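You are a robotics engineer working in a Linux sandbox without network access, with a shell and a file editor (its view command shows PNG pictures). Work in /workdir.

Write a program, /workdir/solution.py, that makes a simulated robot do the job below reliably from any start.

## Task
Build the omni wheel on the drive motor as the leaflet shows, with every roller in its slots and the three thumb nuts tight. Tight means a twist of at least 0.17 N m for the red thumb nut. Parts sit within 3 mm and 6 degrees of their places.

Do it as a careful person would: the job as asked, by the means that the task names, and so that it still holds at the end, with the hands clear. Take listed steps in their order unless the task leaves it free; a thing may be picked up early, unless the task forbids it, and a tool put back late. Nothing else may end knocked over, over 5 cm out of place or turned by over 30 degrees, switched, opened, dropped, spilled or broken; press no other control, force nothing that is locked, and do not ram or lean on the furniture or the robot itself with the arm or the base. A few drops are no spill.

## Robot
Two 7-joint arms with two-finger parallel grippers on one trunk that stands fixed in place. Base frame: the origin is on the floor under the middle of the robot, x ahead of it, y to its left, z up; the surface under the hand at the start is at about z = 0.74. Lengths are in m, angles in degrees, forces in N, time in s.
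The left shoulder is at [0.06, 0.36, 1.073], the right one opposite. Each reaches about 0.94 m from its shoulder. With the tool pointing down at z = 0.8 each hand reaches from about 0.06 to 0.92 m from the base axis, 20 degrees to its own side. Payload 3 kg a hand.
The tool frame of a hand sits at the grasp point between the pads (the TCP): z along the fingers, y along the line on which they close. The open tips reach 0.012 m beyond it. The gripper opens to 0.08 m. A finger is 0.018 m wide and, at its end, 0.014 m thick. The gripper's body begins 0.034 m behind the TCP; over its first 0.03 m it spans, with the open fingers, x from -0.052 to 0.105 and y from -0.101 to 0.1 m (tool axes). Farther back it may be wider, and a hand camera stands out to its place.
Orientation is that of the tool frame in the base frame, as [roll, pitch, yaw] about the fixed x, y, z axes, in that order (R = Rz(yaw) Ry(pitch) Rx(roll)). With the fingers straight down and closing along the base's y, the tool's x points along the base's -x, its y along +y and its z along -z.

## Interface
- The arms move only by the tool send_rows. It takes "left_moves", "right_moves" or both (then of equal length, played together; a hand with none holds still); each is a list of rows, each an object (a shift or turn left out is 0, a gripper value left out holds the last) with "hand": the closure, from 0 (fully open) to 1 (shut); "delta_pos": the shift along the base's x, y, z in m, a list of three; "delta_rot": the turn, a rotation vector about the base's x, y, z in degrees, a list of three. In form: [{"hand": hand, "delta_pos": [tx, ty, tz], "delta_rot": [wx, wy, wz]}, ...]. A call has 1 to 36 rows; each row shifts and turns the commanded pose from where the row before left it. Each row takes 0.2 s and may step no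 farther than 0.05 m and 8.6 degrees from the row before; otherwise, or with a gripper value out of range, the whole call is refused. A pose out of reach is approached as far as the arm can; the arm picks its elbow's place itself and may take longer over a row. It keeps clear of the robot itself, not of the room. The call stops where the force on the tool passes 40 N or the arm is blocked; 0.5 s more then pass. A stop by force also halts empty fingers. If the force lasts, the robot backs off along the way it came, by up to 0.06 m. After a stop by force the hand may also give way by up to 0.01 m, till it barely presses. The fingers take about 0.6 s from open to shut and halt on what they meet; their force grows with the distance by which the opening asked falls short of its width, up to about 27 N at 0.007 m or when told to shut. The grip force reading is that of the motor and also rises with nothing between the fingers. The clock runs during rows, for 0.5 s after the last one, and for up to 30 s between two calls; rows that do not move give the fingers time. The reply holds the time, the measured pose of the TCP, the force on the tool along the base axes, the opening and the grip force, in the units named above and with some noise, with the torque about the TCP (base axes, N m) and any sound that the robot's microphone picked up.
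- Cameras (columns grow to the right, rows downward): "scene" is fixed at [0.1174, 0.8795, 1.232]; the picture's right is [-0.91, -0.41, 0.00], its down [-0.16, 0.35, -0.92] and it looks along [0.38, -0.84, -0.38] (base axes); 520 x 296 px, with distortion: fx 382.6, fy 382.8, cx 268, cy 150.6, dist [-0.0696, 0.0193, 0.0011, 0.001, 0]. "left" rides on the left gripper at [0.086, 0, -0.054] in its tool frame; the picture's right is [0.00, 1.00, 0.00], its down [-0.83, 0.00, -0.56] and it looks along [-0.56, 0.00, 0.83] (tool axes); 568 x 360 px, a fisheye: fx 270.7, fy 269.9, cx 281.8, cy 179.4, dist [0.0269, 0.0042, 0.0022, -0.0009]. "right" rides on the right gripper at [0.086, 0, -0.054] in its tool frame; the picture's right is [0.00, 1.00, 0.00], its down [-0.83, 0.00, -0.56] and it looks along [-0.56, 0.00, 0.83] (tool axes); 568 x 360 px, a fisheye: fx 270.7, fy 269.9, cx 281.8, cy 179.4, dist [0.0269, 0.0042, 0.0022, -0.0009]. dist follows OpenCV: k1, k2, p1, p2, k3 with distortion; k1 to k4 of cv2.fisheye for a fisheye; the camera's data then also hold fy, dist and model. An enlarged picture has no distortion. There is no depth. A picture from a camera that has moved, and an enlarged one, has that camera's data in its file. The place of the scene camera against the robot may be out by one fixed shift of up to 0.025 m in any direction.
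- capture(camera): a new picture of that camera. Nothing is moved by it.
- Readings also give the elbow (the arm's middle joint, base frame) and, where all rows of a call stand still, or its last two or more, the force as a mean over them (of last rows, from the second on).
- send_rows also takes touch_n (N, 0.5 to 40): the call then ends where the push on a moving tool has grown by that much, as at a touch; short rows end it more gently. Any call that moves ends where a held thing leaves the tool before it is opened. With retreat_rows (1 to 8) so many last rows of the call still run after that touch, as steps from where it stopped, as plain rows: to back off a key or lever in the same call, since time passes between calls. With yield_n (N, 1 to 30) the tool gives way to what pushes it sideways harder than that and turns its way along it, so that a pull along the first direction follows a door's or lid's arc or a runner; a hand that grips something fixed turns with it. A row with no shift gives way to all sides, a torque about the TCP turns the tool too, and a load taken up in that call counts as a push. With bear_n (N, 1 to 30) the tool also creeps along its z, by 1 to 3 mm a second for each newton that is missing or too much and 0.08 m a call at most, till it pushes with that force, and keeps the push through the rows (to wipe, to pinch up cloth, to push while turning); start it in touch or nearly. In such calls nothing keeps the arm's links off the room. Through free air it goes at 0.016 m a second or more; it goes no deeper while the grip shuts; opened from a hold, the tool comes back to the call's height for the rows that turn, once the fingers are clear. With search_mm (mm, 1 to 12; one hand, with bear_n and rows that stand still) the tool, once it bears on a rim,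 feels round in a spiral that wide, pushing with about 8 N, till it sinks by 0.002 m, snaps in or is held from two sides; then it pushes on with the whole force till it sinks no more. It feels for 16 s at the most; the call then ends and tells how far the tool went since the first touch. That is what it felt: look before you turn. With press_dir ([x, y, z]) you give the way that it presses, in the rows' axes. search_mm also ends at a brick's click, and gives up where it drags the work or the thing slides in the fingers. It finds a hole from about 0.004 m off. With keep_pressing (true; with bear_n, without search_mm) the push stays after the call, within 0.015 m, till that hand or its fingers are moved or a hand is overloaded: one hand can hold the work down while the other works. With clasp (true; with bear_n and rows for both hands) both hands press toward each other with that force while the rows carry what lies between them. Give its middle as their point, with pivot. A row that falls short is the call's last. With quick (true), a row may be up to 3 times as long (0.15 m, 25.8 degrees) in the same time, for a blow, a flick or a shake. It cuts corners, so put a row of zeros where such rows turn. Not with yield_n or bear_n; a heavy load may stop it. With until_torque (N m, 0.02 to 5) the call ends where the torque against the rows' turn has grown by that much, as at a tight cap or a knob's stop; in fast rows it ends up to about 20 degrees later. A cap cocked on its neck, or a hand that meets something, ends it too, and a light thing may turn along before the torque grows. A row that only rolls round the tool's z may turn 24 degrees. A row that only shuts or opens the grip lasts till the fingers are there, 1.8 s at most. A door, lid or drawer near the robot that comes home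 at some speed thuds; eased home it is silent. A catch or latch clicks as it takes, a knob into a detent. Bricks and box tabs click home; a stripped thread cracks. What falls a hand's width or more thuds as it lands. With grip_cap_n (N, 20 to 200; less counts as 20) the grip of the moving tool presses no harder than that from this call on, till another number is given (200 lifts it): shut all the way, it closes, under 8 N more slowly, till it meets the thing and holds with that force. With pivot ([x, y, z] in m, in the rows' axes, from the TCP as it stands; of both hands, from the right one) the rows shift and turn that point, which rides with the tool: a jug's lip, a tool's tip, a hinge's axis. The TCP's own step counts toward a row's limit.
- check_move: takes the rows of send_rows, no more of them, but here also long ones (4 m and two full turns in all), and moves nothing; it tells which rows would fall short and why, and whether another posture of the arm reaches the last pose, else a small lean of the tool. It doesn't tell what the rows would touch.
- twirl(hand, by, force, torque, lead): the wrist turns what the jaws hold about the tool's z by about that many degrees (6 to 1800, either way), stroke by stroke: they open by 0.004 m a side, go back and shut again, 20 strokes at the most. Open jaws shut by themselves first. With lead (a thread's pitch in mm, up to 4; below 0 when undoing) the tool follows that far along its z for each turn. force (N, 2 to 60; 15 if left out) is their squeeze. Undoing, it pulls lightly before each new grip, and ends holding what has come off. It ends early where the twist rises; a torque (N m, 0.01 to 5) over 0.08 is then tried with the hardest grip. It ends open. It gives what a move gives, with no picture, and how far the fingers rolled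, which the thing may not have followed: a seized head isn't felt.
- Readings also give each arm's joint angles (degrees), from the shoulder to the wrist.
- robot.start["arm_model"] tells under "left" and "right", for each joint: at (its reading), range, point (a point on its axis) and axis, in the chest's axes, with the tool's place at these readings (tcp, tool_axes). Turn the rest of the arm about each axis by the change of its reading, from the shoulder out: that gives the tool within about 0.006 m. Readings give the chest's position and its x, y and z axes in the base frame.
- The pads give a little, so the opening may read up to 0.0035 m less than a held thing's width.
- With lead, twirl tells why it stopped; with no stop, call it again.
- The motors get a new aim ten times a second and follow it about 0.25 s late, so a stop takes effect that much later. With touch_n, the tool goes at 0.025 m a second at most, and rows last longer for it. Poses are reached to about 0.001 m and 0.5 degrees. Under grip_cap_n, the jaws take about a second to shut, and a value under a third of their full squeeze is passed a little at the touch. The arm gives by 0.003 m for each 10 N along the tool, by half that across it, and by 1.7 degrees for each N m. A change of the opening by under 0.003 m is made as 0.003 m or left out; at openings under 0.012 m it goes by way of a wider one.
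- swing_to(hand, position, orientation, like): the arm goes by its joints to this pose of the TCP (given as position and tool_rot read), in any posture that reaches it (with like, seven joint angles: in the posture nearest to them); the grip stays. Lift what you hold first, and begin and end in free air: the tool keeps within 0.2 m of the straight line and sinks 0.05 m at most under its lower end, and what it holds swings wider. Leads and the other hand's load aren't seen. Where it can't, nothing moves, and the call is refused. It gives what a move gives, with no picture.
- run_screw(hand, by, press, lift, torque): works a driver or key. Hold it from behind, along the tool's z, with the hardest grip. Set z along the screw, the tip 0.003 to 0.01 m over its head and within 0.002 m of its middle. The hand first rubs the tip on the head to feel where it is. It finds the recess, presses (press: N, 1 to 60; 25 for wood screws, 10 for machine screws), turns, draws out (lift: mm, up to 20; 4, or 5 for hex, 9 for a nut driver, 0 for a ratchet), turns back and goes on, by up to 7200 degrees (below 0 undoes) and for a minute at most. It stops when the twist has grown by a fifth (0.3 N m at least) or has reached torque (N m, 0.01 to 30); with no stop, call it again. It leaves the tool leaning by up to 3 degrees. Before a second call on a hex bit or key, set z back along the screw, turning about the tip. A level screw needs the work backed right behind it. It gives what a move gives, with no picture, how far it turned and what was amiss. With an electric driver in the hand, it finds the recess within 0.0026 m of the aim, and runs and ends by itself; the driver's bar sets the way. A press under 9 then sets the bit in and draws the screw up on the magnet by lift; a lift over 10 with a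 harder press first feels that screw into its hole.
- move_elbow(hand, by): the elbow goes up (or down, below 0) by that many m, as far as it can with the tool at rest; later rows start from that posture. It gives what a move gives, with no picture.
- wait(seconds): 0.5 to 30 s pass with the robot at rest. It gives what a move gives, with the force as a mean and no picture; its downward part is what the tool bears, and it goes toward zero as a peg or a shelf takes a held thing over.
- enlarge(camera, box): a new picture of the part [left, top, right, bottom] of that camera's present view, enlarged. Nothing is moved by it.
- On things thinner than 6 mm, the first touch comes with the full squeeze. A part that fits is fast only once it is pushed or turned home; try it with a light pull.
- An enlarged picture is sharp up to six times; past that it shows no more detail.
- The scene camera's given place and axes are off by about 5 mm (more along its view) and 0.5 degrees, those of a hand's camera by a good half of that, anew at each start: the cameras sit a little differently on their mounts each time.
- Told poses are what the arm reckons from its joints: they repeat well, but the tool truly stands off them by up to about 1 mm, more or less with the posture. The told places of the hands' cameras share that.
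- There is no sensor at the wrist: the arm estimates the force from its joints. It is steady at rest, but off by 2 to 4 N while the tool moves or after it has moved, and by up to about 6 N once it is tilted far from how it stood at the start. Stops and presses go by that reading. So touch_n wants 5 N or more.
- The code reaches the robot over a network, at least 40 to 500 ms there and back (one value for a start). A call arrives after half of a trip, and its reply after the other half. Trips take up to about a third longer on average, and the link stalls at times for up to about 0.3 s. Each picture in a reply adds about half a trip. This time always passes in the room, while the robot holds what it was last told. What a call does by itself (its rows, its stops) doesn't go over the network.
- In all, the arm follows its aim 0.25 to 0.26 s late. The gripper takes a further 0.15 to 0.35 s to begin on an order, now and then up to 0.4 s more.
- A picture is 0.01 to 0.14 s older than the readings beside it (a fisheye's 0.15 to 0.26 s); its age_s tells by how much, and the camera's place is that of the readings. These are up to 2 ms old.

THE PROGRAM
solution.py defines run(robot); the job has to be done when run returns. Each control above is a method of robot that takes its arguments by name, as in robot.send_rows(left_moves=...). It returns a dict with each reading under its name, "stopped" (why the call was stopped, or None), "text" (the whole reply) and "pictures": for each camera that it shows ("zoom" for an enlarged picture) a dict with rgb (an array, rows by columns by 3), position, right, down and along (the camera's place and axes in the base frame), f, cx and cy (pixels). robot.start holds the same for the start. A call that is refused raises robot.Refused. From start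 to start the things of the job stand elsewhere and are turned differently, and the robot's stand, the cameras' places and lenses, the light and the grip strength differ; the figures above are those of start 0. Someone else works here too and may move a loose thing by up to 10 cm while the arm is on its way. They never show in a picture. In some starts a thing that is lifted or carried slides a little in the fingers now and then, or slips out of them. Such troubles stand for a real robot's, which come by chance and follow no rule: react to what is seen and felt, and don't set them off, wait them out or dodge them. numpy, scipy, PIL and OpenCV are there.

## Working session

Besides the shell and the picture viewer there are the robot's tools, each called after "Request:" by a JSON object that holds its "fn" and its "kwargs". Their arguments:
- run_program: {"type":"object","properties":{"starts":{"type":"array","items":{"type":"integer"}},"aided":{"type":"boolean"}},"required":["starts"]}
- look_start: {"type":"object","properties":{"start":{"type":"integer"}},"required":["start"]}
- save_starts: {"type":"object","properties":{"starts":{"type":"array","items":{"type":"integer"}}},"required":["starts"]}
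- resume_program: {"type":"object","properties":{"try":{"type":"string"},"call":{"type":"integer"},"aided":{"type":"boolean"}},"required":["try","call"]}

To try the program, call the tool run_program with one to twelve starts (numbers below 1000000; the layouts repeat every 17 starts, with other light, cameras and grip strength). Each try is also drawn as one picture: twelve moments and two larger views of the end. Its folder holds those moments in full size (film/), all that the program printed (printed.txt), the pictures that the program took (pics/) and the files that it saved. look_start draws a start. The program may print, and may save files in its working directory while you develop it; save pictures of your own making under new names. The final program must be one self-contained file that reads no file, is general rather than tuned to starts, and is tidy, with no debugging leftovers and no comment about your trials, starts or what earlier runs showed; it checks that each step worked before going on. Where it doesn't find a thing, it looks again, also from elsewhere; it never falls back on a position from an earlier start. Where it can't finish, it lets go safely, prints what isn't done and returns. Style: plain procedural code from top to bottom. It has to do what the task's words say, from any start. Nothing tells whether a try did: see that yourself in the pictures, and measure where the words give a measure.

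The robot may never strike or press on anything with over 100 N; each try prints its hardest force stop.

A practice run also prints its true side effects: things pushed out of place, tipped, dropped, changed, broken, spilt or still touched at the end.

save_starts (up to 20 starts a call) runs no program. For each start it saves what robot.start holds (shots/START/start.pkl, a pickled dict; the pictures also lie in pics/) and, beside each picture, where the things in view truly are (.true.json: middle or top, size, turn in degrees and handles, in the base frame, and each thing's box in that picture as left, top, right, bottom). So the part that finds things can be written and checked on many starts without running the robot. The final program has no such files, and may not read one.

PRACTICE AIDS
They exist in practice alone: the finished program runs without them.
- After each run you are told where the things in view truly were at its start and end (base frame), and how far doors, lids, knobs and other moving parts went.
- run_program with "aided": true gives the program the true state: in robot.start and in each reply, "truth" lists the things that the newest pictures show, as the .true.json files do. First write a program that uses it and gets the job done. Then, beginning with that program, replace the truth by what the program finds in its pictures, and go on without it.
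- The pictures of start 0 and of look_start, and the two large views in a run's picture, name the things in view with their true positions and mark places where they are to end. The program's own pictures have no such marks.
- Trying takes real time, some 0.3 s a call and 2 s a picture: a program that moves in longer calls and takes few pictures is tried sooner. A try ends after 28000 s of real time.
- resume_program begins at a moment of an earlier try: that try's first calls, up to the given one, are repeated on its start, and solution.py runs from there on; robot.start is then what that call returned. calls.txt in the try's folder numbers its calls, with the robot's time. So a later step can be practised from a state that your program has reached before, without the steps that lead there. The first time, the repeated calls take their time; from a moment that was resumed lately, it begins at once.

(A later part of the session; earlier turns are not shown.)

```bash
cd /workdir; cat src/00_head.py src/10_parts.py src/20_vision.py
```

```text
"""Builds the omni wheel on the drive motor in the order of the leaflet.

Bush, grey plate, six rollers, orange plate, six rollers, white plate, clamp ring, three thumb nuts.
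Parts are found by fitting their outlines to the hand cameras' pictures. Lengths are in m, angles
in degrees unless said otherwise. A pose is a pair (position, rotation matrix) in the base frame.
"""
import cv2
import numpy as np
from scipy.optimize import least_squares
from scipy.spatial.transform import Rotation

HANDS = ("left", "right")
UP = np.array([0.0, 0.0, 1.0])
DOWN = np.diag([-1.0, 1.0, -1.0])
state = {}


class Trouble(Exception):
    """A step did not work and may be tried again."""


# ---------------------------------------------------------------- geometry

def turn(vector):
    """Rotation matrix of a rotation vector in radians."""
    return cv2.Rodrigues(np.asarray(vector, float))[0]


def rot_x(angle):
    return turn([np.radians(angle), 0, 0])


def rot_y(angle):
    return turn([0, np.radians(angle), 0])


def rot_z(angle):
    return turn([0, 0, np.radians(angle)])


def heading(vector):
    return np.degrees(np.arctan2(vector[1], vector[0]))


def direction(angle):
    return np.array([np.cos(np.radians(angle)), np.sin(np.radians(angle)), 0.0])


def wrap(angle, period=360.0):
    return (angle + period / 2) % period - period / 2


def lean_of(axis):
    """Angle between an axis and the vertical."""
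    return np.degrees(np.arccos(min(1.0, abs(axis[2]))))


def apart(a, b):
    """Horizontal distance."""
    return np.hypot(a[0] - b[0], a[1] - b[1])


def placed(pose, points):
    return np.asarray(points) @ pose[1].T + pose[0]


def compose(outer, inner):
    return placed(outer, inner[0]), outer[1] @ inner[1]


def inverse(pose):
    return -pose[1].T @ pose[0], pose[1].T


def raised(pose, height):
    return pose[0] + height * UP, pose[1]


def circle(radius, z, count, centre=(0.0, 0.0)):
    angles = np.arange(count) * 2 * np.pi / count
    return np.c_[centre[0] + radius * np.cos(angles), centre[1] + radius * np.sin(angles), np.full(count, z)]


def box(xs, ys, zs, step=1.0):
    """Points that fill a box."""
    axes = [np.linspace(a, b, 1 + max(1, int(np.ceil((b - a) / step)))) for a, b in (xs, ys, zs)]
    return np.stack(np.meshgrid(*axes), -1).reshape(-1, 3)


# ---------------------------------------------------------------- the parts

TABLE = 0.74
BOLT_CIRCLE = 0.029
HUB_RADIUS = 0.044
STAR_RADIUS = 0.0745
GAP_HALF = 0.01975
ROLLER_CIRCLE = 0.0625
ROLLER_RADIUS = 0.0125
ROLLER_HALF = 0.019
AXLE_RADIUS = 0.003
AXLE_HALF = 0.027
POCKET_SINK = 0.0035
BASE_HALF = 0.0641
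BASE_TOP = 0.0089
BODY_RADIUS = 0.0399
FLANGE_TOP = 0.0658
SHAFT_TOP = 0.108
STUD_TOP = 0.131
NUT_RADIUS = 0.0125
NUT_HEIGHT = 0.016
BUSH_RADIUS = 0.0124
BUSH_HEIGHT = 0.044
LEAFLET_HALF = 0.21
STUDS = [BOLT_CIRCLE * direction(120 * k) for k in range(3)]


def stacked(pieces):
    return tuple(np.vstack(part) for part in zip(*pieces))


def rim(radius, z, count, centre=(0.0, 0.0), outward=1.0):
    """Outline of a level circle: points, normals and tangents."""
    normals = circle(1.0, 0.0, count)
    return circle(radius, z, count, centre), outward * normals, np.cross(UP, normals)


def line(start, end, z, count):
    """Outline of a level straight edge that has the solid on its left."""
    start, end = np.r_[start, z], np.r_[end, z]
    tangent = (end - start) / np.linalg.norm(end - start)
    points = start + (np.arange(count)[:, None] + 0.5) / count * (end - start)
    return points, np.tile(np.cross(tangent, UP), (count, 1)), np.tile(tangent, (count, 1))


def turned(piece, angle):
    return tuple(part @ rot_z(angle).T for part in piece)


def chosen(piece, keep):
    return tuple(part[keep] for part in piece)


def facing_away(piece, eye):
    """The top edges whose side walls the eye does not see."""
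    return chosen(piece, np.sum(piece[1] * (eye - piece[0]), 1) < 0)


def not_behind(piece, eye, radius, top, centre=(0.0, 0.0)):
    """The points that an upright cylinder does not hide from the eye."""
    start, ray = piece[0][:, :2] - centre[:2], eye - piece[0]
    share = np.clip(-np.sum(start * ray[:, :2], 1) / (np.sum(ray[:, :2] ** 2, 1) + 1e-12),
                    0, np.maximum(0, (top - piece[0][:, 2]) / ray[:, 2]))
    return chosen(piece, np.linalg.norm(start + share[:, None] * ray[:, :2], axis=1) > radius)


def lathe(profile, eye, step, centre=(0.0, 0.0)):
    """Silhouette of a convex body turned about z; the profile lists (radius, z) from below."""
    profile = np.array(profile, float)
    offset = np.r_[centre[:2], 0.0]
    eye = eye - offset
    far, bearing = max(1e-6, np.hypot(eye[0], eye[1])), np.arctan2(eye[1], eye[0])
    edges = np.diff(profile, axis=0)
    lengths = np.linalg.norm(edges, axis=1)
    faces = np.c_[edges[:, 1], -edges[:, 0]] / lengths[:, None]
    pieces = [(np.zeros((0, 3)),) * 3]
    for (r, z), edge, length, (out, up) in zip(profile, edges, lengths, faces):
        cosine = (r - up * (eye[2] - z) / out) / far if out > 1e-6 else 2.0
        if abs(cosine) < 0.98:
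            count = max(1, round(length / step))
            stations = np.array([r, z]) + (np.arange(count)[:, None] + 0.5) / count * edge
            for angle in (bearing + np.arccos(cosine), bearing - np.arccos(cosine)):
                radial = np.array([np.cos(angle), np.sin(angle), 0.0])
                pieces.append((stations[:, :1] * radial + stations[:, 1:] * UP + offset,
                               np.tile(out * radial + up * UP, (count, 1)),
                               np.tile(edge[0] * radial + edge[1] * UP, (count, 1)) / length))
    for (r, z), below, above in zip(profile[1:-1], faces[:-1], faces[1:]):
        points, radial, tangents = rim(r, z, max(12, round(2 * np.pi * r / step)))
        front = [np.sum((out * radial + up * UP) * (eye - points), 1) > 0 for out, up in (below, above)]
        normals = (below[0] + above[0]) * radial + (below[1] + above[1]) * UP
        pieces.append(chosen((points + offset, normals, tangents), front[0] != front[1]))
    return stacked(pieces)


def drum(radius, bottom, top, centre=(0.0, 0.0)):
    """Points on the top and the two rims of an upright cylinder."""
    rings = [(r, top) for r in np.arange(radius, 0, -0.008)] + [(radius, bottom)]
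    return np.vstack([circle(r, z, max(8, round(r * 1200)), centre) for r, z in rings])


def bolt_holes(radius):
    return stacked([rim(radius, 0.0, 14, BOLT_CIRCLE * direction(60 * k), -1.0) for k in range(6)])


def star_plate(colour, thickness, gaps_at):
    """A star plate. Its frame lies in the top face with x through a bolt hole; gaps_at is the angle of a gap."""
    holes = stacked([bolt_holes(0.0037), rim(0.013, 0.0, 30, outward=-1.0)])
    sector = stacked([chosen(rim(HUB_RADIUS, 0.0, 90), np.abs(wrap(np.arange(90) * 4.0)) < 22),
                      line((0.044, GAP_HALF), (0.057, GAP_HALF), 0.0, 6),
                      line((0.057, -GAP_HALF), (0.044, -GAP_HALF), 0.0, 6),
                      turned(line((STAR_RADIUS, -0.011), (STAR_RADIUS, 0.011), 0.0, 9), 30)])
    outer = stacked([turned(sector, gaps_at + 60 * k) for k in range(6)])
    return {"name": colour + " star plate", "colour": colour, "height": thickness, "gaps_at": gaps_at,
            "edges": stacked([holes, outer]), "outline": lambda eye: stacked([holes, facing_away(outer, eye)]),
            "cloud": drum(STAR_RADIUS + 0.001, -thickness, 0.0)}


def motor_outline(eye):
    """The motor's frame lies on the table, with x through a stud."""
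    foot = rim(BODY_RADIUS, BASE_TOP, 60)
    pieces = [not_behind(stacked([facing_away(BASE_EDGES, eye), BASE_SCREWS]), eye, BODY_RADIUS + 0.004, FLANGE_TOP),
              chosen(foot, np.sum(foot[1] * (eye - foot[0]), 1) > 0.02), rim(0.03815, FLANGE_TOP, 60),
              lathe([(0.008, FLANGE_TOP + 0.002), (0.008, SHAFT_TOP - 0.002)], eye, 0.003), rim(0.00655, SHAFT_TOP, 24)]
    for stud in STUDS:
        pieces += [lathe([(0.0029, FLANGE_TOP + 0.002), (0.003, STUD_TOP - 0.002)], eye, 0.003, stud),
                   rim(0.002, STUD_TOP, 12, stud)]
    return stacked(pieces)


BASE_EDGES = stacked([turned(line((BASE_HALF, -0.06), (BASE_HALF, 0.06), BASE_TOP, 30), 90 * k) for k in range(4)])
BASE_SCREWS = stacked([turned(rim(0.00335, BASE_TOP + 0.001, 12, (0.04485, 0.04485)), 90 * k) for k in range(4)])
MOTOR = {"name": "drive motor", "outline": motor_outline}
GREY = star_plate("grey", 0.012, 0)
ORANGE = star_plate("orange", 0.028, 30)
WHITE = star_plate("white", 0.008, 30)
RING_EDGES = stacked([bolt_holes(0.00373), rim(0.0186, 0.0, 40, outward=-1.0), rim(0.0387, 0.0, 80)])
RING = {"name": "clamp ring", "colour": "metal", "height": 0.007, "cloud": drum(0.039, -0.007, 0.0),
        "edges": RING_EDGES, "outline": lambda eye: RING_EDGES}
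BARREL = ([(0.0088, -ROLLER_HALF)] + [(ROLLER_RADIUS - 6.7 * z * z, z) for z in np.linspace(-0.0177, 0.0177, 9)]
          + [(0.0088, ROLLER_HALF)])
BARREL_CLOUD = np.vstack([circle(r, z, 16) for r, z in BARREL])
ROLLER = {"name": "blue roller", "colour": "blue", "tint": (-0.7, 0.0, 0.7), "height": ROLLER_RADIUS, "sway": 2, "bore": 0.0,
          "rests": [rot_z(angle) @ rot_y(90) for angle in range(0, 180, 10)], "body": BARREL_CLOUD,
          "outline": lambda eye: lathe([(0, -ROLLER_HALF)] + BARREL + [(0, ROLLER_HALF)], eye, 0.001),
          "cloud": np.vstack([BARREL_CLOUD, drum(AXLE_RADIUS, -AXLE_HALF, AXLE_HALF)])}
NUT_HEAD = [(0, -0.01), (NUT_RADIUS, -0.01), (NUT_RADIUS, -0.001), (0.0115, 0.0), (0, 0.0)]
NUT = {"name": "red thumb nut", "colour": "red", "height": NUT_HEIGHT, "sway": 2, "bore": 0.003, "rests": [np.eye(3)],
       "outline": lambda eye: stacked([rim(0.0115, 0.0, 60) if np.linalg.norm(eye) < 0.25 else lathe(NUT_HEAD, eye, 0.001),
                                       rim(0.00335, 0.0, 24, outward=-1.0)]),
       "body": drum(NUT_RADIUS, -0.01, 0.0), "cloud": drum(NUT_RADIUS, -NUT_HEIGHT, 0.0)}
BUSH_WALL = [(0, -BUSH_HEIGHT), (0.0118, -BUSH_HEIGHT), (BUSH_RADIUS, 0.0006 - BUSH_HEIGHT), (BUSH_RADIUS, -0.0006),
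             (0.0118, 0.0), (0, 0.0)]
BUSH_CLOUD = drum(BUSH_RADIUS, -BUSH_HEIGHT, 0.0)
BUSH = {"name": "brass bush", "colour": "brass", "height": BUSH_HEIGHT, "sway": 0.5, "bore": 0.009, "rests": [np.eye(3)],
        "outline": lambda eye: stacked([lathe(BUSH_WALL, eye, 0.0015), rim(0.00833, 0.0, 36, outward=-1.0)]),
        "body": BUSH_CLOUD, "cloud": BUSH_CLOUD}
LEAFLET_CLOUD = box((0.0, 0.3), (-LEAFLET_HALF - 0.005, LEAFLET_HALF + 0.005), (0.0, 0.0), 0.012) @ rot_y(-60).T


# ---------------------------------------------------------------- fitting outlines to pictures

def project(view, points):
    local = (np.asarray(points) - view["pose"][0]) @ view["pose"][1]
    return view["centre"] + view["f"] * local[..., :2] / np.maximum(local[..., 2:], 1e-3)


def on_plane(view, pixels, z):
    """Where the rays through these pixels meet a level plane."""
    flat = (np.asarray(pixels, float) - view["centre"]) / view["f"]
    rays = np.concatenate([flat, np.ones_like(flat[..., :1])], -1) @ view["pose"][1].T
    return view["pose"][0] + rays * (z - view["pose"][0][2]) / np.minimum(rays[..., 2:], -0.05)


def sample(image, pixels):
    pixels = np.asarray(pixels, np.float32)
    grid = pixels if pixels.ndim == 3 else pixels[None]
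    values = cv2.remap(image, grid[..., 0], grid[..., 1], cv2.INTER_LINEAR, borderMode=cv2.BORDER_CONSTANT)
    return values if pixels.ndim == 3 else values[0]


def silhouette(view, cloud):
    return cv2.convexHull(np.round(np.clip(project(view, cloud), -4000, 4000)).astype(np.int32))


def unhidden(view, clouds):
    """Mask of the pixels that neither the hand nor one of these convex clouds covers."""
    mask = np.zeros(view["image"].shape[:2], np.uint8)
    mask[3:-3, 3:-3] = 1
    for cloud in list(clouds) + view["hand"]:
        if ((cloud - view["pose"][0]) @ view["pose"][1][:, 2]).min() > 0.005:
            cv2.fillConvexPoly(mask, silhouette(view, cloud), 0)
    return cv2.erode(mask, np.ones((5, 5), np.uint8))


def find_edges(view, points, normals, tangents, reach, tint):
    """For each outline point the nearest strong edge across it: pixel, unit normal and whether one was found.

    With a tint (weights of red, green and blue) only edges count at which that tint fades outward.
    """
    pixels = project(view, points)
    along = project(view, points + 1e-4 * tangents) - pixels
    along /= np.linalg.norm(along, axis=1, keepdims=True) + 1e-12
    across = np.c_[along[:, 1], -along[:, 0]]
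    across *= np.where(np.sum(across * (project(view, points + 1e-4 * normals) - pixels), 1) < 0, -1, 1)[:, None]
    steps = np.arange(-reach - 1, reach + 1.01, 0.5)
    lines = pixels[:, None] + steps[None, :, None] * across[:, None]
    profile = sum(sample(view["image"], lines + k * along[:, None]) for k in (-1.5, 0, 1.5)) / 3
    slope = profile[:, 3:] - profile[:, :-3]
    steps = (steps[3:] + steps[:-3]) / 2
    strength = np.linalg.norm(slope, axis=2) if tint is None else np.maximum(-slope @ np.array(tint), 0)
    middle = strength[:, 1:-1]
    peaks = (middle >= strength[:, :-2]) & (middle > strength[:, 2:]) & (middle > 3.0)
    score = np.where(peaks, np.sqrt(middle) * np.exp(-0.5 * (steps[1:-1] / reach) ** 2), 0)
    best, rows = score.argmax(1) + 1, np.arange(len(points))
    a, b, c = strength[rows, best - 1], strength[rows, best], strength[rows, best + 1]
    offset = steps[best] + np.clip(0.25 * (a - c) / np.minimum(a - 2 * b + c, -1e-6), -0.25, 0.25)
    return pixels + offset[:, None] * across, across, score.max(1) > 0


def visible_outline(view, shape, pose, mask):
    points, normals, tangents = shape["outline"](placed(inverse(pose), view["pose"][0]))
    if len(points):
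        seen = sample(mask, project(view, placed(pose, points))) > 0
        points, normals, tangents = points[seen], normals[seen], tangents[seen]
    return points, normals, tangents


def match_outline(view, shape, pose, mask, reach):
    """Outline points of the shape with the edges found for them, and how many were looked for."""
    points, normals, tangents = visible_outline(view, shape, pose, mask)
    if len(points) < 12:
        raise Trouble("too little of the %s is in view" % shape["name"])
    pixels, across, found = find_edges(view, placed(pose, points), normals @ pose[1].T, tangents @ pose[1].T,
                                       np.ceil(reach), shape.get("tint"))
    return points[found], pixels[found], across[found], len(points)


def misfit(view, pose, match):
    points, pixels, across, _ = match
    return np.sum((project(view, placed(pose, points)) - pixels) * across, 1)


def pixels_per_metre(view, point):
    return view["f"] / max(0.02, (point - view["pose"][0]) @ view["pose"][1][:, 2])


def softened(errors):
    """Residuals whose squares grow slowly for outliers."""
    return np.sign(errors) * np.sqrt(np.log1p(errors ** 2))


def spans(view, point, reach):
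    """Shrinking distances in pixels within which to look for edges."""
    density = pixels_per_metre(view, point)
    last = max(2.0, 0.0004 * density)
    return np.r_[np.geomspace(max(last, reach * density), last, 5), last]


def agreement(view, pose, match, span):
    return np.sum(np.abs(misfit(view, pose, match)) < 0.45 * span) / match[3]


def fit(view, shape, guess, spread, reach=0.003, hiding=()):
    """Pose of a shape from its edges, and the share of its outline that agrees with the picture.

    spread: how far the guess may be off, as (sideways, in height, in lean, in heading).
    """
    sideways, height, lean, head = spread
    scale = np.array([sideways, sideways, height, np.radians(lean), np.radians(lean), np.radians(head)])
    mask = unhidden(view, hiding)

    def moved(x):
        return guess[0] + x[:3] * scale[:3], turn(x[3:] * scale[3:]) @ guess[1]

    def cost(x):
        return np.r_[softened(4 * misfit(view, moved(x), match) / span), x]

    x = np.zeros(6)
    for span in spans(view, guess[0], reach):
        match = match_outline(view, shape, moved(x), mask, span)
        x = least_squares(cost, x, method="lm", max_nfev=60).x
    return moved(x), agreement(view, moved(x), match, span)


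def fit_closely(view, shape, guess, spread, reach, hiding=()):
    """A fit that starts anew from other distances and reaches until the outline agrees; quality 0 if it is out of view."""
    eye, best = view["pose"][0], (guess, 0.0)
    try:
        best = first = fit(view, shape, guess, spread, reach, hiding)
        ray = (first[0][0] - eye) / np.linalg.norm(first[0][0] - eye)
        nearest = eye + ray * ((guess[0] - eye) @ ray)
        starts = ([(nearest + depth * ray, 0.0008) for depth in (0.0, 0.004, -0.004)]
                  + [(guess[0], reach / 3), (guess[0], 2 * reach)])
        for position, span in starts:
            if best[1] < 0.95:
                best = max(best, fit(view, shape, (position, guess[1]), spread, span, hiding), key=lambda result: result[1])
    except Trouble:
        pass
    return best
```

```bash
cd /workdir; cat src/25_finding.py src/30_arms.py
```

```text
# ---------------------------------------------------------------- finding things in a picture

WOOD = np.array([185, 156, 121], np.float32)


def ramp(values, low, high):
    return np.clip((values - low) / (high - low), 0, 1).astype(np.float32)


def balanced(image):
    """The picture with its colours scaled so that the wooden table top has its usual colour."""
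    red, green, blue = np.moveaxis(image + 4, -1, 0)
    wood = (np.abs(green / red - 0.87) < 0.13) & (np.abs(blue / green - 0.73) < 0.12) & (red > 90)
    return image * (WOOD / np.median(image[wood], 0)) if wood.mean() > 0.02 else image


def colour_map(image, colour):
    """How well each pixel of a balanced picture has the named colour, from 0 to 1."""
    red, green, blue = np.moveaxis(image + 4, -1, 0)
    neutral = ramp(np.abs(red - blue) / (red + blue), 0.16, 0.1) * ramp(np.abs(red - green) / (red + green), 0.1, 0.06)
    light = WOOD[0]
    return {"blue": lambda: ramp((blue - red) / (blue + red), 0.2, 0.34) * ramp(blue, 22, 36),
            "red": lambda: ramp(green / red, 0.44, 0.34) * ramp(red, 28, 40),
            "brass": lambda: ramp(blue / green, 0.65, 0.55) * ramp(green / red, 0.52, 0.6),
            "orange": lambda: ramp(green / red, 0.74, 0.66) * ramp(blue / red, 0.52, 0.44),
            "grey": lambda: neutral * ramp(green / light, 0.8, 0.66),
            "white": lambda: neutral * ramp(green / light, 0.66, 0.8),
            "metal": lambda: neutral * ramp(green / light, 0.3, 0.45)}[colour]()


def plan_of(view, centre, half, grain, hiding):
    """The picture laid flat on the level plane through a centre, the mask of what is seen there, and the places."""
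    steps = np.arange(-round(half / grain), round(half / grain) + 1) * grain
    places = centre + np.stack(np.meshgrid(steps, steps, [0.0]), -1)[:, :, 0]
    pixels = project(view, places)
    blur = 0.4 * grain * pixels_per_metre(view, centre)
    image = balanced(cv2.GaussianBlur(view["image"], (0, 0), blur) if blur > 0.8 else view["image"])
    return sample(image, pixels), sample(unhidden(view, hiding), pixels), places


def cast(view, points, centre):
    """Where points appear in a plan, relative to its centre."""
    return (on_plane(view, project(view, points), centre[2]) - centre)[:, :2]


def correlate(field, kernel):
    return cv2.filter2D(field.astype(np.float32), -1, kernel.astype(np.float32), borderType=cv2.BORDER_CONSTANT)


def match_edges(view, outlines, centre, half, grain, hiding, colour=None):
    """The best match among outlines, given about the centre: its score, its number and where the centre goes."""
    image, seen, places = plan_of(view, centre, half, grain, hiding)
    dx, dy = (cv2.Sobel(image, cv2.CV_32F, a, 1 - a) / 8 for a in (1, 0))
    field = np.sum((dx + 1j * dy) ** 2, 2) / (np.sum(dx ** 2 + dy ** 2, 2) + 60) * seen
    gate = 1.0
    if colour:
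        size = round(0.06 / grain) | 1
        gate = ramp(cv2.blur(colour_map(image, colour) * seen, (size, size)), 0.2, 0.4)
    best = (0.0, 0, centre)
    for number, (points, _, tangents) in enumerate(outlines):
        flat = cast(view, centre + points, centre)
        along = (cast(view, centre + points + 1e-4 * tangents, centre) - flat) @ [1, 1j]
        reach = int(np.abs(flat).max() / grain) + 2
        kernel = np.zeros((2 * reach + 1,) * 2, complex)
        cells = np.round(flat / grain).astype(int) + reach
        np.add.at(kernel, (cells[:, 1], cells[:, 0]), -(along / np.abs(along)) ** 2 / len(points))
        scores = (correlate(field.real, kernel.real) + correlate(field.imag, kernel.imag)) * gate
        peak = np.unravel_index(scores.argmax(), scores.shape)
        if scores[peak] > best[0]:
            best = (scores[peak], number, places[peak])
    return best


def footprint(view, z):
    """Middle and half width of what a picture shows of a level plane."""
    size = view["image"].shape[0]
    corners = on_plane(view, [[0, 0], [0, size], [size, 0], [size, size]], z)
    corners[:, :2] = np.clip(corners[:, :2], view["pose"][0][:2] - 0.42, view["pose"][0][:2] + 0.42)
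    return (corners.min(0) + corners.max(0)) / 2, np.ptp(corners, axis=0).max() / 2


def find_flat(view, shape, hiding):
    """A plate or the ring on the table, as a list of at most one pose."""
    centre, half = footprint(view, TABLE + shape["height"])
    angles = np.arange(0, 60, 3)
    score, number, place = match_edges(view, [turned(shape["edges"], angle) for angle in angles],
                                       centre, half, 0.0014, hiding, shape["colour"])
    if score < 0.52:
        return []
    pose, quality = fit(view, shape, (place, rot_z(angles[number])), (0.003, 0.003, 1, 3), 0.002, hiding)
    return [pose] if quality > 0.6 else []


def find_small(view, shape, hiding, floor=TABLE):
    """Poses of all rollers, nuts or bushes in a picture, by their colour and then their edges."""
    grain, reach = 0.001, 48
    centre, half = footprint(view, floor + shape["height"])
    image, seen, places = plan_of(view, centre, half, grain, hiding)
    tinted = colour_map(image, shape["colour"]) * seen
    count, labels, stats, _ = cv2.connectedComponentsWithStats((tinted > 0.5).astype(np.uint8))
    found = []
    for left, top, width, height, area in stats[1:]:
        if area < 60 or max(width, height) > 150:
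            continue
        window = np.s_[max(0, top - 12):top + height + 12, max(0, left - 12):left + width + 12]
        middle = places[top + height // 2, left + width // 2]
        bodies = np.zeros((len(shape["rests"]), 2 * reach + 1, 2 * reach + 1), np.uint8)
        for body, frame in zip(bodies, shape["rests"]):
            flat = cast(view, placed((middle, frame), shape["body"]), middle)
            cv2.fillConvexPoly(body, cv2.convexHull(np.round(flat / grain + reach).astype(np.int32)), 1)
        bands = [cv2.dilate(body, np.ones((7, 7), np.uint8)) - body for body in bodies]
        cv2.circle(bodies[0], (reach, reach), round(shape["bore"] / grain), 0, -1)
        rest = tinted[window].copy()
        for _ in range(4):
            scores = np.array([correlate(rest, body / body.sum() - 0.6 * band / band.sum())
                               for body, band in zip(bodies, bands)])
            number, row, column = np.unravel_index(scores.argmax(), scores.shape)
            if scores[number, row, column] < 0.33:
                break
            guess = (places[window][row, column], shape["rests"][number])
            taken = cv2.warpAffine(bodies[number], np.float32([[1, 0, column - reach], [0, 1, row - reach]]), rest.shape[::-1])
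            rest[taken > 0] = 0
            pose, quality = fit(view, shape, guess, (0.003, 0.002, 0.3, 8), 0.003, hiding)
            if quality > 0.74 and all(apart(pose[0], other[0]) > 0.015 for other in found):
                found.append(pose)
    return found


def find_leaflet(view):
    """Pose of the leaflet's foot: the middle of its lower edge, with x pointing behind it."""
    grain = 0.003
    centre, half = footprint(view, TABLE)
    image, seen, places = plan_of(view, centre, half + 0.06, grain, ())
    paper = (colour_map(image, "metal") - 0.5) * seen
    steps = np.arange(-90, 91) * grain
    grid = np.stack(np.meshgrid(steps, steps, [0.0]), -1)[:, :, 0]
    best = (0.0, None)
    for angle in np.arange(-24, 25, 1.5):
        behind, across, _ = np.moveaxis(np.abs(grid @ rot_z(angle) - [-1, 0, 0]) - [1, 0, 0], -1, 0)
        inside = (behind > 0) & (behind < 0.04) & (across < LEAFLET_HALF)
        outside = (behind > -0.015) & (behind < 0.025) & (across < LEAFLET_HALF + 0.04) & ~inside
        scores = correlate(paper, inside / inside.sum() - outside / outside.sum())
        peak = np.unravel_index(scores.argmax(), scores.shape)
        if scores[peak] > best[0]:
            best = (scores[peak], (places[peak], rot_z(angle)))
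    return best[1] if best[0] > 0.45 else None


def find_motor(view, hiding):
    """Rough pose of the motor by its square base; which way the studs stand is left open."""
    centre, half = footprint(view, TABLE + BASE_TOP)
    angles = np.arange(0, 90, 3)
    score, number, place = match_edges(view, [turned(BASE_EDGES, angle) for angle in angles],
                                       centre, half, 0.0014, hiding, "metal")
    return (place - BASE_TOP * UP, rot_z(angles[number])) if score > 0.45 else None


def match_motor(view, guess, turns):
    """The motor's pose near a guess, trying these turns of it: the score and the pose."""
    frames = [rot_z(angle) @ guess[1] for angle in turns]
    middle = FLANGE_TOP * UP
    outlines = []
    for frame in frames:
        points, normals, tangents = motor_outline(placed(inverse((guess[0], frame)), view["pose"][0]))
        outlines.append((points @ frame.T - middle, normals @ frame.T, tangents @ frame.T))
    score, number, place = match_edges(view, outlines, guess[0] + middle, 0.11, 0.0008, ())
    return score, (place - middle, frames[number])


# ---------------------------------------------------------------- the arms

FINGERTIP = 0.012


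def command(name, **arguments):
    state["reading"] = getattr(state["robot"], name)(**arguments)
    return state["reading"]


def tool(hand):
    reading = state["reading"]
    return (np.array(reading[hand + "_position"], float),
            Rotation.from_euler("xyz", reading[hand + "_tool_rot"], degrees=True).as_matrix())


def opening(hand):
    return state["reading"][hand + "_opening"]


def joint_angles(hand):
    return np.array(state["reading"][hand + "_joint angles"], float)


def other_hand(hand):
    return HANDS[hand == "left"]


def side(hand):
    return 1 if hand == "left" else -1


def shoulder(hand):
    start = state["robot"].start
    return np.array(start["chest position"]) + np.array(start["arm_model"][hand]["point"][1]) @ start["chest axes"]


def forward(hand, joints):
    """Tool positions, tool axes and Jacobians for rows of joint angles."""
    start = state["robot"].start
    model = start["arm_model"][hand]
    frames = np.tile(np.array(start["chest axes"], float).T, (len(joints), 1, 1))
    origins = np.array(start["chest position"], float)
    axes, points = [], []
    for k in range(7):
        axis, point = np.array(model["axis"][k]) / np.linalg.norm(model["axis"][k]), np.array(model["point"][k])
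        axes.append(frames @ axis)
        points.append(frames @ point + origins)
        frames = frames @ Rotation.from_rotvec(np.radians(joints[:, k:k + 1] - model["at"][k]) * axis).as_matrix()
        origins = points[-1] - frames @ point
    positions = frames @ np.array(model["tcp"]) + origins
    axes, points = np.stack(axes, 2), np.stack(points, 2)
    jacobians = np.concatenate([np.cross(axes, positions[:, :, None] - points, axis=1), axes], 1)
    return positions, frames @ np.array(model["tool_axes"]).T, jacobians


def postures(hand, poses):
    """Elbow-up joint angles for these tool poses, and how awkward each is (infinite out of reach)."""
    positions, frames = (np.array(part) for part in zip(*poses))
    limits = np.array(state["robot"].start["arm_model"][hand]["range"], float)
    limits[3, 0] = 38.0
    joints = np.tile([0.0, 10.0, 0.0, 120.0, 0.0, 50.0, 0.0], (len(poses), 1))
    free = [0, 1, 3, 4, 5, 6]
    for step in range(32):
        at, axes, jacobians = forward(hand, joints)
        if step < 8:
            twist = np.cross(axes[:, :, 2], frames[:, :, 2])
        else:
            twist = Rotation.from_matrix(frames @ axes.transpose(0, 2, 1)).as_rotvec()
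        error = np.c_[positions - at, twist]
        jacobians = jacobians[:, :, free]
        normal = jacobians.transpose(0, 2, 1) @ jacobians + 1e-4 * np.eye(6)
        change = np.degrees(np.linalg.solve(normal, jacobians.transpose(0, 2, 1) @ error[:, :, None])[:, :, 0])
        joints[:, free] += change * np.minimum(1, 25 / (np.abs(change).max(1, keepdims=True) + 1e-9))
        joints[:, :6] = np.clip(joints[:, :6], limits[:6, 0], limits[:6, 1])
    joints[:, 6] = limits[6].mean() + wrap(joints[:, 6] - limits[6].mean())
    margins = np.minimum(joints - limits[:, 0], limits[:, 1] - joints)
    awkward = np.sum(np.maximum(0, 1 - margins / 25) ** 2, 1)
    own, other = shoulder(hand)[:2], shoulder(other_hand(hand))[:2]
    reach = positions[:, :2] - own
    nearest = own + np.clip(reach @ (other - own) / np.sum(reach ** 2, 1), 0, 1)[:, None] * reach
    possible = (np.abs(error).max(1) < 1e-3) & (margins.min(1) > 3) & (np.linalg.norm(nearest - other, axis=1) > 0.24)
    return joints, np.where(possible, awkward, np.inf)


def hand_blocks(width):
    """The hand as blocks in the tool frame: x from, x to, |y| from, |y| to, z of the end nearest to the tips."""
    half = width / 2
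    return np.array([[-0.009, 0.009, half, half + 0.0145, FINGERTIP],
                     [-0.01, 0.01, half + 0.007, half + 0.02, -0.005],
                     [-0.0105, 0.0105, half + 0.014, half + 0.026, -0.013],
                     [-0.021, 0.021, -1.0, 0.102, -0.034],
                     [-0.052, -0.021, -1.0, 0.02, -0.043],
                     [0.021, 0.08, -1.0, 0.016, -0.056],
                     [0.08, 0.1, -1.0, 0.016, -0.048],
                     [0.1, 0.113, -1.0, 0.016, -0.056]])


def clearance(pose, width, cloud):
    """Least distance from the hand, and all that stands above it, to a cloud of points or to the table."""
    blocks = hand_blocks(width)
    heights = (pose[0][2] - TABLE + np.minimum(blocks[:, 0] * pose[1][2, 0], blocks[:, 1] * pose[1][2, 0])
               - blocks[:, 3] * abs(pose[1][2, 1]) + blocks[:, 4] * pose[1][2, 2])
    local = (cloud - pose[0]) @ pose[1]
    x, y, z = local[np.abs(local[:, :2]).max(1) < 0.15].T[:, :, None]
    gaps = np.stack([np.maximum(blocks[:, 0] - x, x - blocks[:, 1]),
                     np.maximum(blocks[:, 2] - np.abs(y), np.abs(y) - blocks[:, 3]), z - blocks[:, 4]])
    distances = np.linalg.norm(np.maximum(gaps, 0), axis=0) + np.minimum(gaps.max(0), 0)
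    return min(distances.min(initial=1.0), heights.min() + 0.003)


def move(hand, pose, step=0.03, **options):
    """A straight move of the tool; tells why it was stopped, if it was."""
    position, frame = tool(hand)
    shift, twist = pose[0] - position, Rotation.from_matrix(pose[1] @ frame.T).as_rotvec(degrees=True)
    count = int(np.clip(np.ceil(max(np.linalg.norm(shift) / step, np.linalg.norm(twist) / 6)), 1, 36))
    row = {"delta_pos": (shift / count).tolist(), "delta_rot": (twist / count).tolist()}
    return command("send_rows", **{hand + "_moves": [row] * count}, **options)["stopped"]


def feel(hand, pose, force=8.0):
    """A slow move that ends at a touch."""
    return move(hand, pose, 0.004, touch_n=force)


def settle(hand, pose):
    """Takes out what the joints' friction left of a move's error."""
    for _ in range(3):
        if np.linalg.norm(pose[0] - tool(hand)[0]) > 0.0004:
            move(hand, pose)


def set_fingers(hand, width):
    command("send_rows", **{hand + "_moves": [{"hand": float(1 - width / 0.08)}]})
    return opening(hand)


def way_is_clear(hand, start, end):
    """Whether the hand and its load stay clear of everything on the way between two postures."""
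    positions, frames, _ = forward(hand, start + np.linspace(0, 1, 20)[1:-1, None] * (end - start))
    cloud, load = obstacles(hand), state["load"][hand]
    for pose in zip(positions, frames):
        if clearance(pose, opening(hand), cloud) < 0.012:
            return False
        if load:
            carried = placed(compose(pose, load["held"]), load["shape"]["cloud"])
            low, high = carried.min(0) - 0.012, carried.max(0) + 0.012
            if np.any(np.all(cloud > low, 1) & np.all(cloud[:, :2] < high[:2], 1)):
                return False
    return True


def find_way(hand, start, end):
    """Postures that lead from one posture to another, over higher ones where the direct way is not clear."""
    for back in (0, 8, 16, 28):
        higher = [0, -back, 0, -back / 2, 0, back / 2, 0]
        shares = (0.25, 0.75) if back or abs(end[0] - start[0]) > 60 else ()
        way = [start] + [start + share * (end - start) + higher for share in shares] + [end]
        if all(way_is_clear(hand, a, b) for a, b in zip(way, way[1:])):
            return way[1:]
    raise Trouble("the %s arm has no clear way" % hand)


def swing(hand, pose):
    """Takes the tool through free air to a pose."""
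    joints, awkward = postures(hand, [pose])
    if not np.isfinite(awkward[0]):
        raise Trouble("the %s arm does not reach there" % hand)
    for posture in find_way(hand, joint_angles(hand), joints[0]):
        positions, frames, _ = forward(hand, posture[None])
        stopped = command("swing_to", hand=hand, position=positions[0].tolist(), like=posture.tolist(),
                          orientation=Rotation.from_matrix(frames[0]).as_euler("xyz", degrees=True).tolist())["stopped"]
        if stopped:
            raise Trouble("the %s arm was stopped on its way: %s" % (hand, stopped))


def park(hand):
    place = np.array([0.36, side(hand) * 0.68, 1.2])
    if np.linalg.norm(tool(hand)[0] - place) > 0.05:
        swing(hand, (place, rot_z(side(hand) * 45) @ DOWN))


def travel(hand, pose):
    """Sends the other arm out of the way and this one to a pose."""
    park(other_hand(hand))
    swing(hand, pose)
```

```bash
cd /workdir; cat src/35_cameras.py src/40_scene.py src/50_planning.py
```

```text
# ---------------------------------------------------------------- the hand cameras

MOUNT = (np.array([0.086, 0.0, -0.0547]), rot_y(-34.26) @ rot_z(90))


def camera_on(pose, correction):
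    """The camera's pose for a tool pose; the correction is the mount's shift (m) and turn (radians)."""
    return compose(pose, (MOUNT[0] + correction[:3], turn(correction[3:]) @ MOUNT[1]))


def finger_clouds(pose, width):
    pad = box((-0.0095, 0.0095), (width / 2 - 0.0005, width / 2 + 0.015), (-0.006, FINGERTIP + 0.0005))
    stem = np.vstack([box((-0.01, 0.01), (width / 2 + 0.005, width / 2 + 0.015), (-0.006, -0.004)),
                      box((-0.011, 0.011), (width / 2 + 0.013, width / 2 + 0.027), (-0.034, -0.02))])
    body = box((-0.021, 0.021), (0.0, 0.102), (-0.04, -0.033))
    return [placed(pose, part * [1, sign, 1]) for part in (pad, stem, body) for sign in (-1, 1)]


def fisheye_pixels(hand, points):
    lens = state["robot"].start["pictures"][hand]
    local = placed(inverse(camera_on(tool(hand), state["mount"][hand])), points)
    across = np.maximum(np.hypot(local[:, 0], local[:, 1]), 1e-9)
    angle = np.arctan2(across, local[:, 2])
    angle = angle * (1 + sum(k * angle ** (2 * n + 2) for n, k in enumerate(lens["dist"])))
    return np.array([lens["cx"], lens["cy"]]) + lens["f"] * (angle / across)[:, None] * local[:, :2]


def look(hand, points):
    """An enlarged picture, taken at rest, that shows these points as far as the lens does."""
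    command("wait", seconds=0.5)
    rows, columns = state["robot"].start["pictures"][hand]["rgb"].shape[:2]
    pixels = fisheye_pixels(hand, np.asarray(points))
    low, high = np.clip([pixels.min(0), pixels.max(0)], 0, [columns, rows])
    half = np.clip((high - low).max() / 2, 45, rows / 2)
    middle = np.clip((low + high) / 2, half, [columns - half, rows - half])
    picture = state["robot"].enlarge(camera=hand, box=[int(edge) for edge in np.r_[middle - half, middle + half]])
    picture = picture["pictures"]["zoom"]
    axes = Rotation.from_matrix(np.array([picture["right"], picture["down"], picture["along"]]).T).as_matrix()
    pose = (tool(hand)[0], axes @ MOUNT[1].T)
    return {"image": cv2.GaussianBlur(picture["rgb"].astype(np.float32), (0, 0), 0.8), "f": picture["f"],
            "centre": np.array([picture["cx"], picture["cy"]]), "tool": pose,
            "pose": camera_on(pose, state["mount"][hand]), "hand": finger_clouds(pose, opening(hand))}


def viewpoint(point, distance, yaw, tilt, slant):
    """Tool pose that has the camera this far from a point, which it sees at a slant from the vertical.

    At yaw 0 the camera looks away from the robot; a tilt turns its axis from 34 degrees toward straight down.
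    """
    frame = rot_z(yaw) @ rot_y(tilt) @ DOWN
    eye = point + distance * (np.cos(np.radians(slant)) * UP - np.sin(np.radians(slant)) * direction(yaw))
    return eye - frame @ MOUNT[0], frame


def solve_mount(views, motors):
    """The mount's correction and the motor's pose that explain all views, given the motor as each view has it.

    Also tells how well the worst view agrees with them.
    """
    start = (np.r_[np.mean([pose[0][:2] for pose in motors], 0), TABLE], motors[0][1])
    scale = np.r_[[0.005] * 3, [0.007] * 3, 0.02, 0.02, 0.001, 0.1]

    def unpacked(x):
        x = x * scale
        return [dict(view, pose=camera_on(view["tool"], x[:6])) for view in views], (start[0] + x[6:9], turn(x[9] * UP) @ start[1])

    def cost(x):
        corrected, motor = unpacked(x)
        return np.concatenate([0.4 * softened(4 * misfit(view, motor, match) / span)
                               for view, match in zip(corrected, matches)] + [x])

    x = np.zeros(10)
    matches = [match_outline(view, MOTOR, pose, unhidden(view, ()), 2) for view, pose in zip(views, motors)]
    for span in (40, 8, 6, 4, 3, 2, 2):
        x = least_squares(cost, x, method="lm").x
        corrected, motor = unpacked(x)
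        matches = [match_outline(view, MOTOR, motor, unhidden(view, ()), min(span, 8)) for view in corrected]
    return (x * scale)[:6], motor, min(agreement(view, motor, match, 2) for view, match in zip(corrected, matches))


# ---------------------------------------------------------------- what is known of the table

SHAPES = (ORANGE, GREY, WHITE, RING, ROLLER, NUT, BUSH)
MOTOR_CLOUDS = ([box((-0.065, 0.065), (-0.065, 0.065), (0.0, BASE_TOP), 0.01), drum(0.04, BASE_TOP, FLANGE_TOP),
                 drum(0.008, FLANGE_TOP, SHAFT_TOP)] + [drum(0.003, FLANGE_TOP, STUD_TOP, stud) for stud in STUDS])


def cloud_of(thing):
    return placed(thing["pose"], thing["shape"]["cloud"])


def fixed_clouds(hand="right"):
    """The leaflet, the motor and what is mounted on it, where this arm reckons them to be."""
    if not state["motor"]:
        return []
    motor = state["motor"][hand]
    return ([placed(state["leaflet"], LEAFLET_CLOUD)] + [placed(motor, cloud) for cloud in MOTOR_CLOUDS]
            + [placed(motor, cloud_of(part)) for part in state["built"]])


def obstacles(hand, without=()):
    columns = [drum(0.085, TABLE, shoulder(arm)[2] + 0.08, shoulder(arm)) for arm in HANDS]
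    loose = [cloud_of(thing) for thing in state["things"] if not any(thing is other for other in without)]
    return np.vstack(columns + fixed_clouds(hand) + loose)


def standing_over(hand, z):
    """What may hide something at this height from the cameras."""
    return [np.maximum(cloud, [-9, -9, z]) for cloud in fixed_clouds(hand) if cloud[:, 2].max() > z + 0.003]


def loose(shape):
    return [thing for thing in state["things"] if thing["shape"] is shape]


def take_note(hand, view, shapes):
    """Brings the list of loose things of these shapes up to date with a picture."""
    size = view["image"].shape[0]
    for shape in shapes:
        hiding = standing_over(hand, TABLE + shape["height"]) + fixed_clouds(hand)[:1]
        if shape in (NUT, BUSH):
            hiding += [cloud_of(thing) for thing in loose(ORANGE)]
        try:
            poses = (find_flat if "edges" in shape else find_small)(view, shape, hiding)
        except Trouble:
            continue
        seen = unhidden(view, hiding)
        for thing in loose(shape):
            replaced = any("edges" in shape or apart(pose[0], thing["pose"][0]) < 0.016 for pose in poses)
            if replaced or sample(seen, np.clip(project(view, cloud_of(thing)), 0, size)).all():
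                forget(thing)
        state["things"] += [{"shape": shape, "pose": pose} for pose in poses]


def forget(thing):
    state["things"] = [other for other in state["things"] if other is not thing]


def note_bare_table(view):
    """Keeps the places that show nothing but table top, as spots to set things aside."""
    grain = 0.005
    centre, half = footprint(view, TABLE)
    image, seen, places = plan_of(view, centre, half, grain, ())
    shares = image / (image.sum(2, keepdims=True) + 1)
    usual = np.median(image[seen > 0], 0)
    wood = (np.abs(shares - usual / usual.sum()).sum(2) < 0.09) & (image.sum(2) > 0.6 * usual.sum()) & (seen > 0)
    bare = cv2.erode(wood.astype(np.uint8), np.ones((17, 17), np.uint8), borderValue=0)
    state["bare"] += list(places[::6, ::6][bare[::6, ::6] > 0])


def overview(hand, x, y, height=0.58, far=0.34):
    """A picture of the table from high over a place."""
    frame = rot_y(22) @ DOWN
    swing(hand, (np.array([x, y, TABLE + height]) - frame @ MOUNT[0], frame))
    set_fingers(hand, 0.08)
    return look(hand, box((x - 0.28, x + far), (y - 0.3, y + 0.3), (TABLE, TABLE)))


def survey(shapes, shift=(0.0, 0.0)):
    """Looks over the whole table for things of these shapes."""
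    for hand, y in (("left", 0.42), ("right", 0.03), ("right", -0.33)):
        park(other_hand(hand))
        view = overview(hand, 0.44 + shift[0], y + shift[1])
        take_note(hand, view, shapes)
        note_bare_table(view)


def find_motor_and_leaflet():
    park("left")
    for x, y, height in ((0.44, 0.05, 0.58), (0.5, -0.05, 0.52), (0.4, 0.12, 0.5), (0.46, -0.15, 0.58)):
        view = overview("right", x, y, height, 0.5)
        leaflet = find_leaflet(view)
        motor = leaflet and find_motor(view, [placed(leaflet, LEAFLET_CLOUD)])
        if motor:
            state.update(leaflet=leaflet, motor={hand: motor for hand in HANDS})
            return
    raise Trouble("the motor and the leaflet were not found")


def calibrate(hand, spin):
    """Finds how the camera sits on this hand, and the motor's place, from four views of the motor."""
    motor = state["motor"]["right"]
    middle, yaws = motor[0] + 0.07 * UP, np.arange(-180, 180, 15)
    joints, awkward = postures(hand, [viewpoint(middle, 0.25, yaw, 0, 27) for yaw in yaws])
    views = []
    for wrist, tilt in ((40, 0), (-45, 0), (-130, 0), (-90, 28)):
        yaw = yaws[np.argmin(np.abs(joints[:, 6] - wrist - spin) + 100 * awkward)]
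        travel(hand, viewpoint(middle, 0.25, yaw, tilt, 27 - 0.6 * tilt))
        views.append(look(hand, motor[0] + np.vstack([circle(0.092, 0, 12), circle(0.035, STUD_TOP, 12)])))
    options = [[match_motor(view, motor, (angle - 2, angle, angle + 2)) for view in views] for angle in (0, 90, 180, 270)]
    best = max(options, key=lambda option: sum(score for score, _ in option))
    poses = [fit(view, MOTOR, guess, (0.003, 0.005, 0.4, 2))[0] for view, (_, guess) in zip(views, best)]
    correction, motor, quality = solve_mount(views, poses)
    if quality < 0.45:
        raise Trouble("the %s camera's views of the motor do not agree" % hand)
    state["mount"][hand] = correction
    state["motor"].update({arm: motor for arm in (HANDS if hand == "right" else (hand,))})


# ---------------------------------------------------------------- choosing grips

HOVER = 0.11


def hold(grip, width, gap, penalty=0.0, mounts=True):
    """A way to hold a thing: the tool's pose in the thing's frame, the width between the pads and the opening around it."""
    return {"held": inverse(grip), "width": width, "gap": gap, "penalty": penalty, "mounts": mounts}


def from_above(tip, tilt):
    """A tool pose, leaning away from its camera by a tilt, whose lowest fingertip corner is as deep as this point."""
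    frame = rot_y(tilt) @ DOWN
    return np.array(tip) + 0.009 * abs(np.sin(np.radians(tilt))) * UP - FINGERTIP * frame[:, 2], frame


def plate_holds(shape, depth, tilts):
    """The pads wedge into two gaps, between the hub and the arms that flank the gap between them."""
    return [hold(compose((np.zeros(3), rot_z(shape["gaps_at"])),
                         from_above((0.034 - 0.003 * np.tan(np.radians(tilt)), 0, -depth), tilt)), 0.072, 0.08, tilt / 60)
            for tilt in tilts]


def spins(step):
    return [(rot_z(angle), 0.0) for angle in range(0, 360, step)]


END_GRIP = (np.array([-FINGERTIP - AXLE_RADIUS - 0.0012, 0, 0]), rot_y(90) @ rot_z(90))
GREY.update(turns=spins(60), holds=plate_holds(GREY, 0.0105, (14, 24)))
ORANGE.update(turns=spins(60), holds=plate_holds(ORANGE, 0.012, (0, 14, 24)))
WHITE.update(turns=spins(60), holds=plate_holds(WHITE, 0.0065, (0, 10)))
RING.update(turns=spins(60), holds=[hold(compose((np.zeros(3), rot_z(angle)), from_above((0, 0, -0.0055), tilt)),
                                         0.078, 0.08, tilt / 60) for angle in (0, 30) for tilt in (0, 15, -15, 30)])
BUSH.update(turns=spins(15), holds=[hold(from_above((0, 0, -0.009 - tilt / 8000), tilt), 2 * BUSH_RADIUS, 0.036, tilt / 60, tilt < 20)
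                                    for tilt in (0, 15, 30, 42)])
NUT.update(turns=spins(15), holds=[hold(from_above((0, 0, -0.0115 - abs(tilt) / 20000), tilt), 0.024, 0.034,
                                        abs(tilt) / 60, tilt == 0) for tilt in (0, 20, -20, 36)])
ROLLER.update(turns=[(rot_x(flip) @ rot_z(roll), abs(roll) / 50) for flip in (0, 180) for roll in (0, 8, -8, 18, -18, 30, -30)],
              holds=[hold(END_GRIP, 2 * ROLLER_HALF, 0.046)]
              + [hold(compose((np.zeros(3), rot_y(-90)), from_above((0, 0, -0.004 - abs(tilt) / 10000), tilt)),
                      2 * ROLLER_RADIUS, 0.034, abs(tilt) / 60, False) for tilt in (0, 15, -15, 30)])


def tool_at(pose, held):
    """The tool's pose that has a held thing at this pose."""
    return compose(pose, inverse(held))


def backed(pose, distance):
    return pose[0] - distance * pose[1][:, 2], pose[1]


def variants(shape, pose):
    return [((pose[0], pose[1] @ frame), penalty) for frame, penalty in shape["turns"]]


def reach_costs(hand, poses, hovers):
    joints, awkward = postures(hand, poses + hovers)
    wrist = np.abs(joints[:len(poses), 6] - joint_angles(hand)[6]) / 900
    return awkward[:len(poses)] + 0.5 * awkward[len(poses):] + wrist


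def least_costly(costs, extra):
    """The lowest sum of a cost and its dearer extra, which is worked out only where it can matter; and its number."""
    best = (np.inf, None)
    for number in np.argsort(costs):
        if costs[number] >= best[0]:
            break
        total = costs[number] + extra(number)
        if total < best[0]:
            best = (total, number)
    return best


def best_pick(hand, thing, way, cloud):
    """Cost of the best pick of a thing with this hold, and the thing's pose turned to suit it."""
    options = variants(thing["shape"], thing["pose"])
    poses = [tool_at(pose, way["held"]) for pose, _ in options]
    costs = reach_costs(hand, poses, [backed(pose, HOVER) for pose in poses]) + [penalty for _, penalty in options]
    screens = np.vstack(standing_over(hand, TABLE + 0.04))

    def cramped(number):
        room = clearance(poses[number], way["gap"], cloud)
        eye = placed(backed(poses[number], HOVER), MOUNT[0])
        ray = eye - thing["pose"][0]
        beside = screens - thing["pose"][0] - np.outer(np.clip((screens[:, 2] - thing["pose"][0][2]) / ray[2], 0, 1), ray)
        hidden = np.linalg.norm(beside, axis=1).min() < 0.015
        return np.inf if room < 0.002 or hidden else max(0.0, 1 - room / 0.004) + 0.3 * max(0.0, 1 - room / 0.012)

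    cost, number = least_costly(costs, cramped)
    return cost, number is not None and options[number][0]


def release_height(pose, gap, cloud, most):
    """How far over a pose the hand has to stay to be clear of everything; infinite if that is more than the most."""
    height = 0.0
    while height <= most:
        room = clearance(raised(pose, height), gap, cloud)
        if room >= 0.0008:
            return height
        height += max(0.0003, 0.0008 - room)
    return np.inf


def best_seat(hand, shape, way, seats, cloud):
    """Cost of the best way to set a thing with this hold on one of the seats, its pose there, and that seat's number."""
    options = [(pose, penalty, number) for number, seat in enumerate(seats) for pose, penalty in variants(shape, seat)]
    poses = [tool_at(pose, way["held"]) for pose, _, _ in options]
    costs = reach_costs(hand, poses, [raised(pose, 0.1) for pose in poses]) + [option[1] for option in options]
    leaflet = fixed_clouds(hand)[0]

    def cramped(number):
        near_leaflet = clearance(poses[number], way["gap"], leaflet) < 0.008
        return np.inf if near_leaflet else 60 * release_height(poses[number], way["gap"], cloud, shape["drop"])

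    cost, number = least_costly(costs, cramped)
    return (cost,) + ((None, None) if number is None else options[number][::2])


def plan(things, seats_for, mounting):
    """The best hand, thing, hold and seat, or None. seats_for gives the seats as a hand reckons them."""
    best, seatings = None, {}
    for hand in HANDS:
        parked = tool(hand)[0][2] > 1.15
        for thing in things:
            cloud = obstacles(hand, [thing])
            for kind, way in enumerate(thing["shape"]["holds"]):
                if mounting and not way["mounts"]:
                    continue
                if (hand, kind) not in seatings:
                    seatings[hand, kind] = best_seat(hand, thing["shape"], way, seats_for(hand), cloud)
                cost = (seatings[hand, kind][0] + way["penalty"] + 0.3 * parked
                        + 2 * min(0.25, apart(thing["pose"][0], state["motor"][hand][0])))
                if cost < (best["cost"] if best else np.inf):
                    pick_cost, pose = best_pick(hand, thing, way, cloud)
                    if cost + pick_cost < (best["cost"] if best else np.inf):
                        best = {"cost": cost + pick_cost, "hand": hand, "thing": thing, "way": way, "pose": pose,
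                                "seat": seatings[hand, kind][1], "number": seatings[hand, kind][2]}
    return best
```

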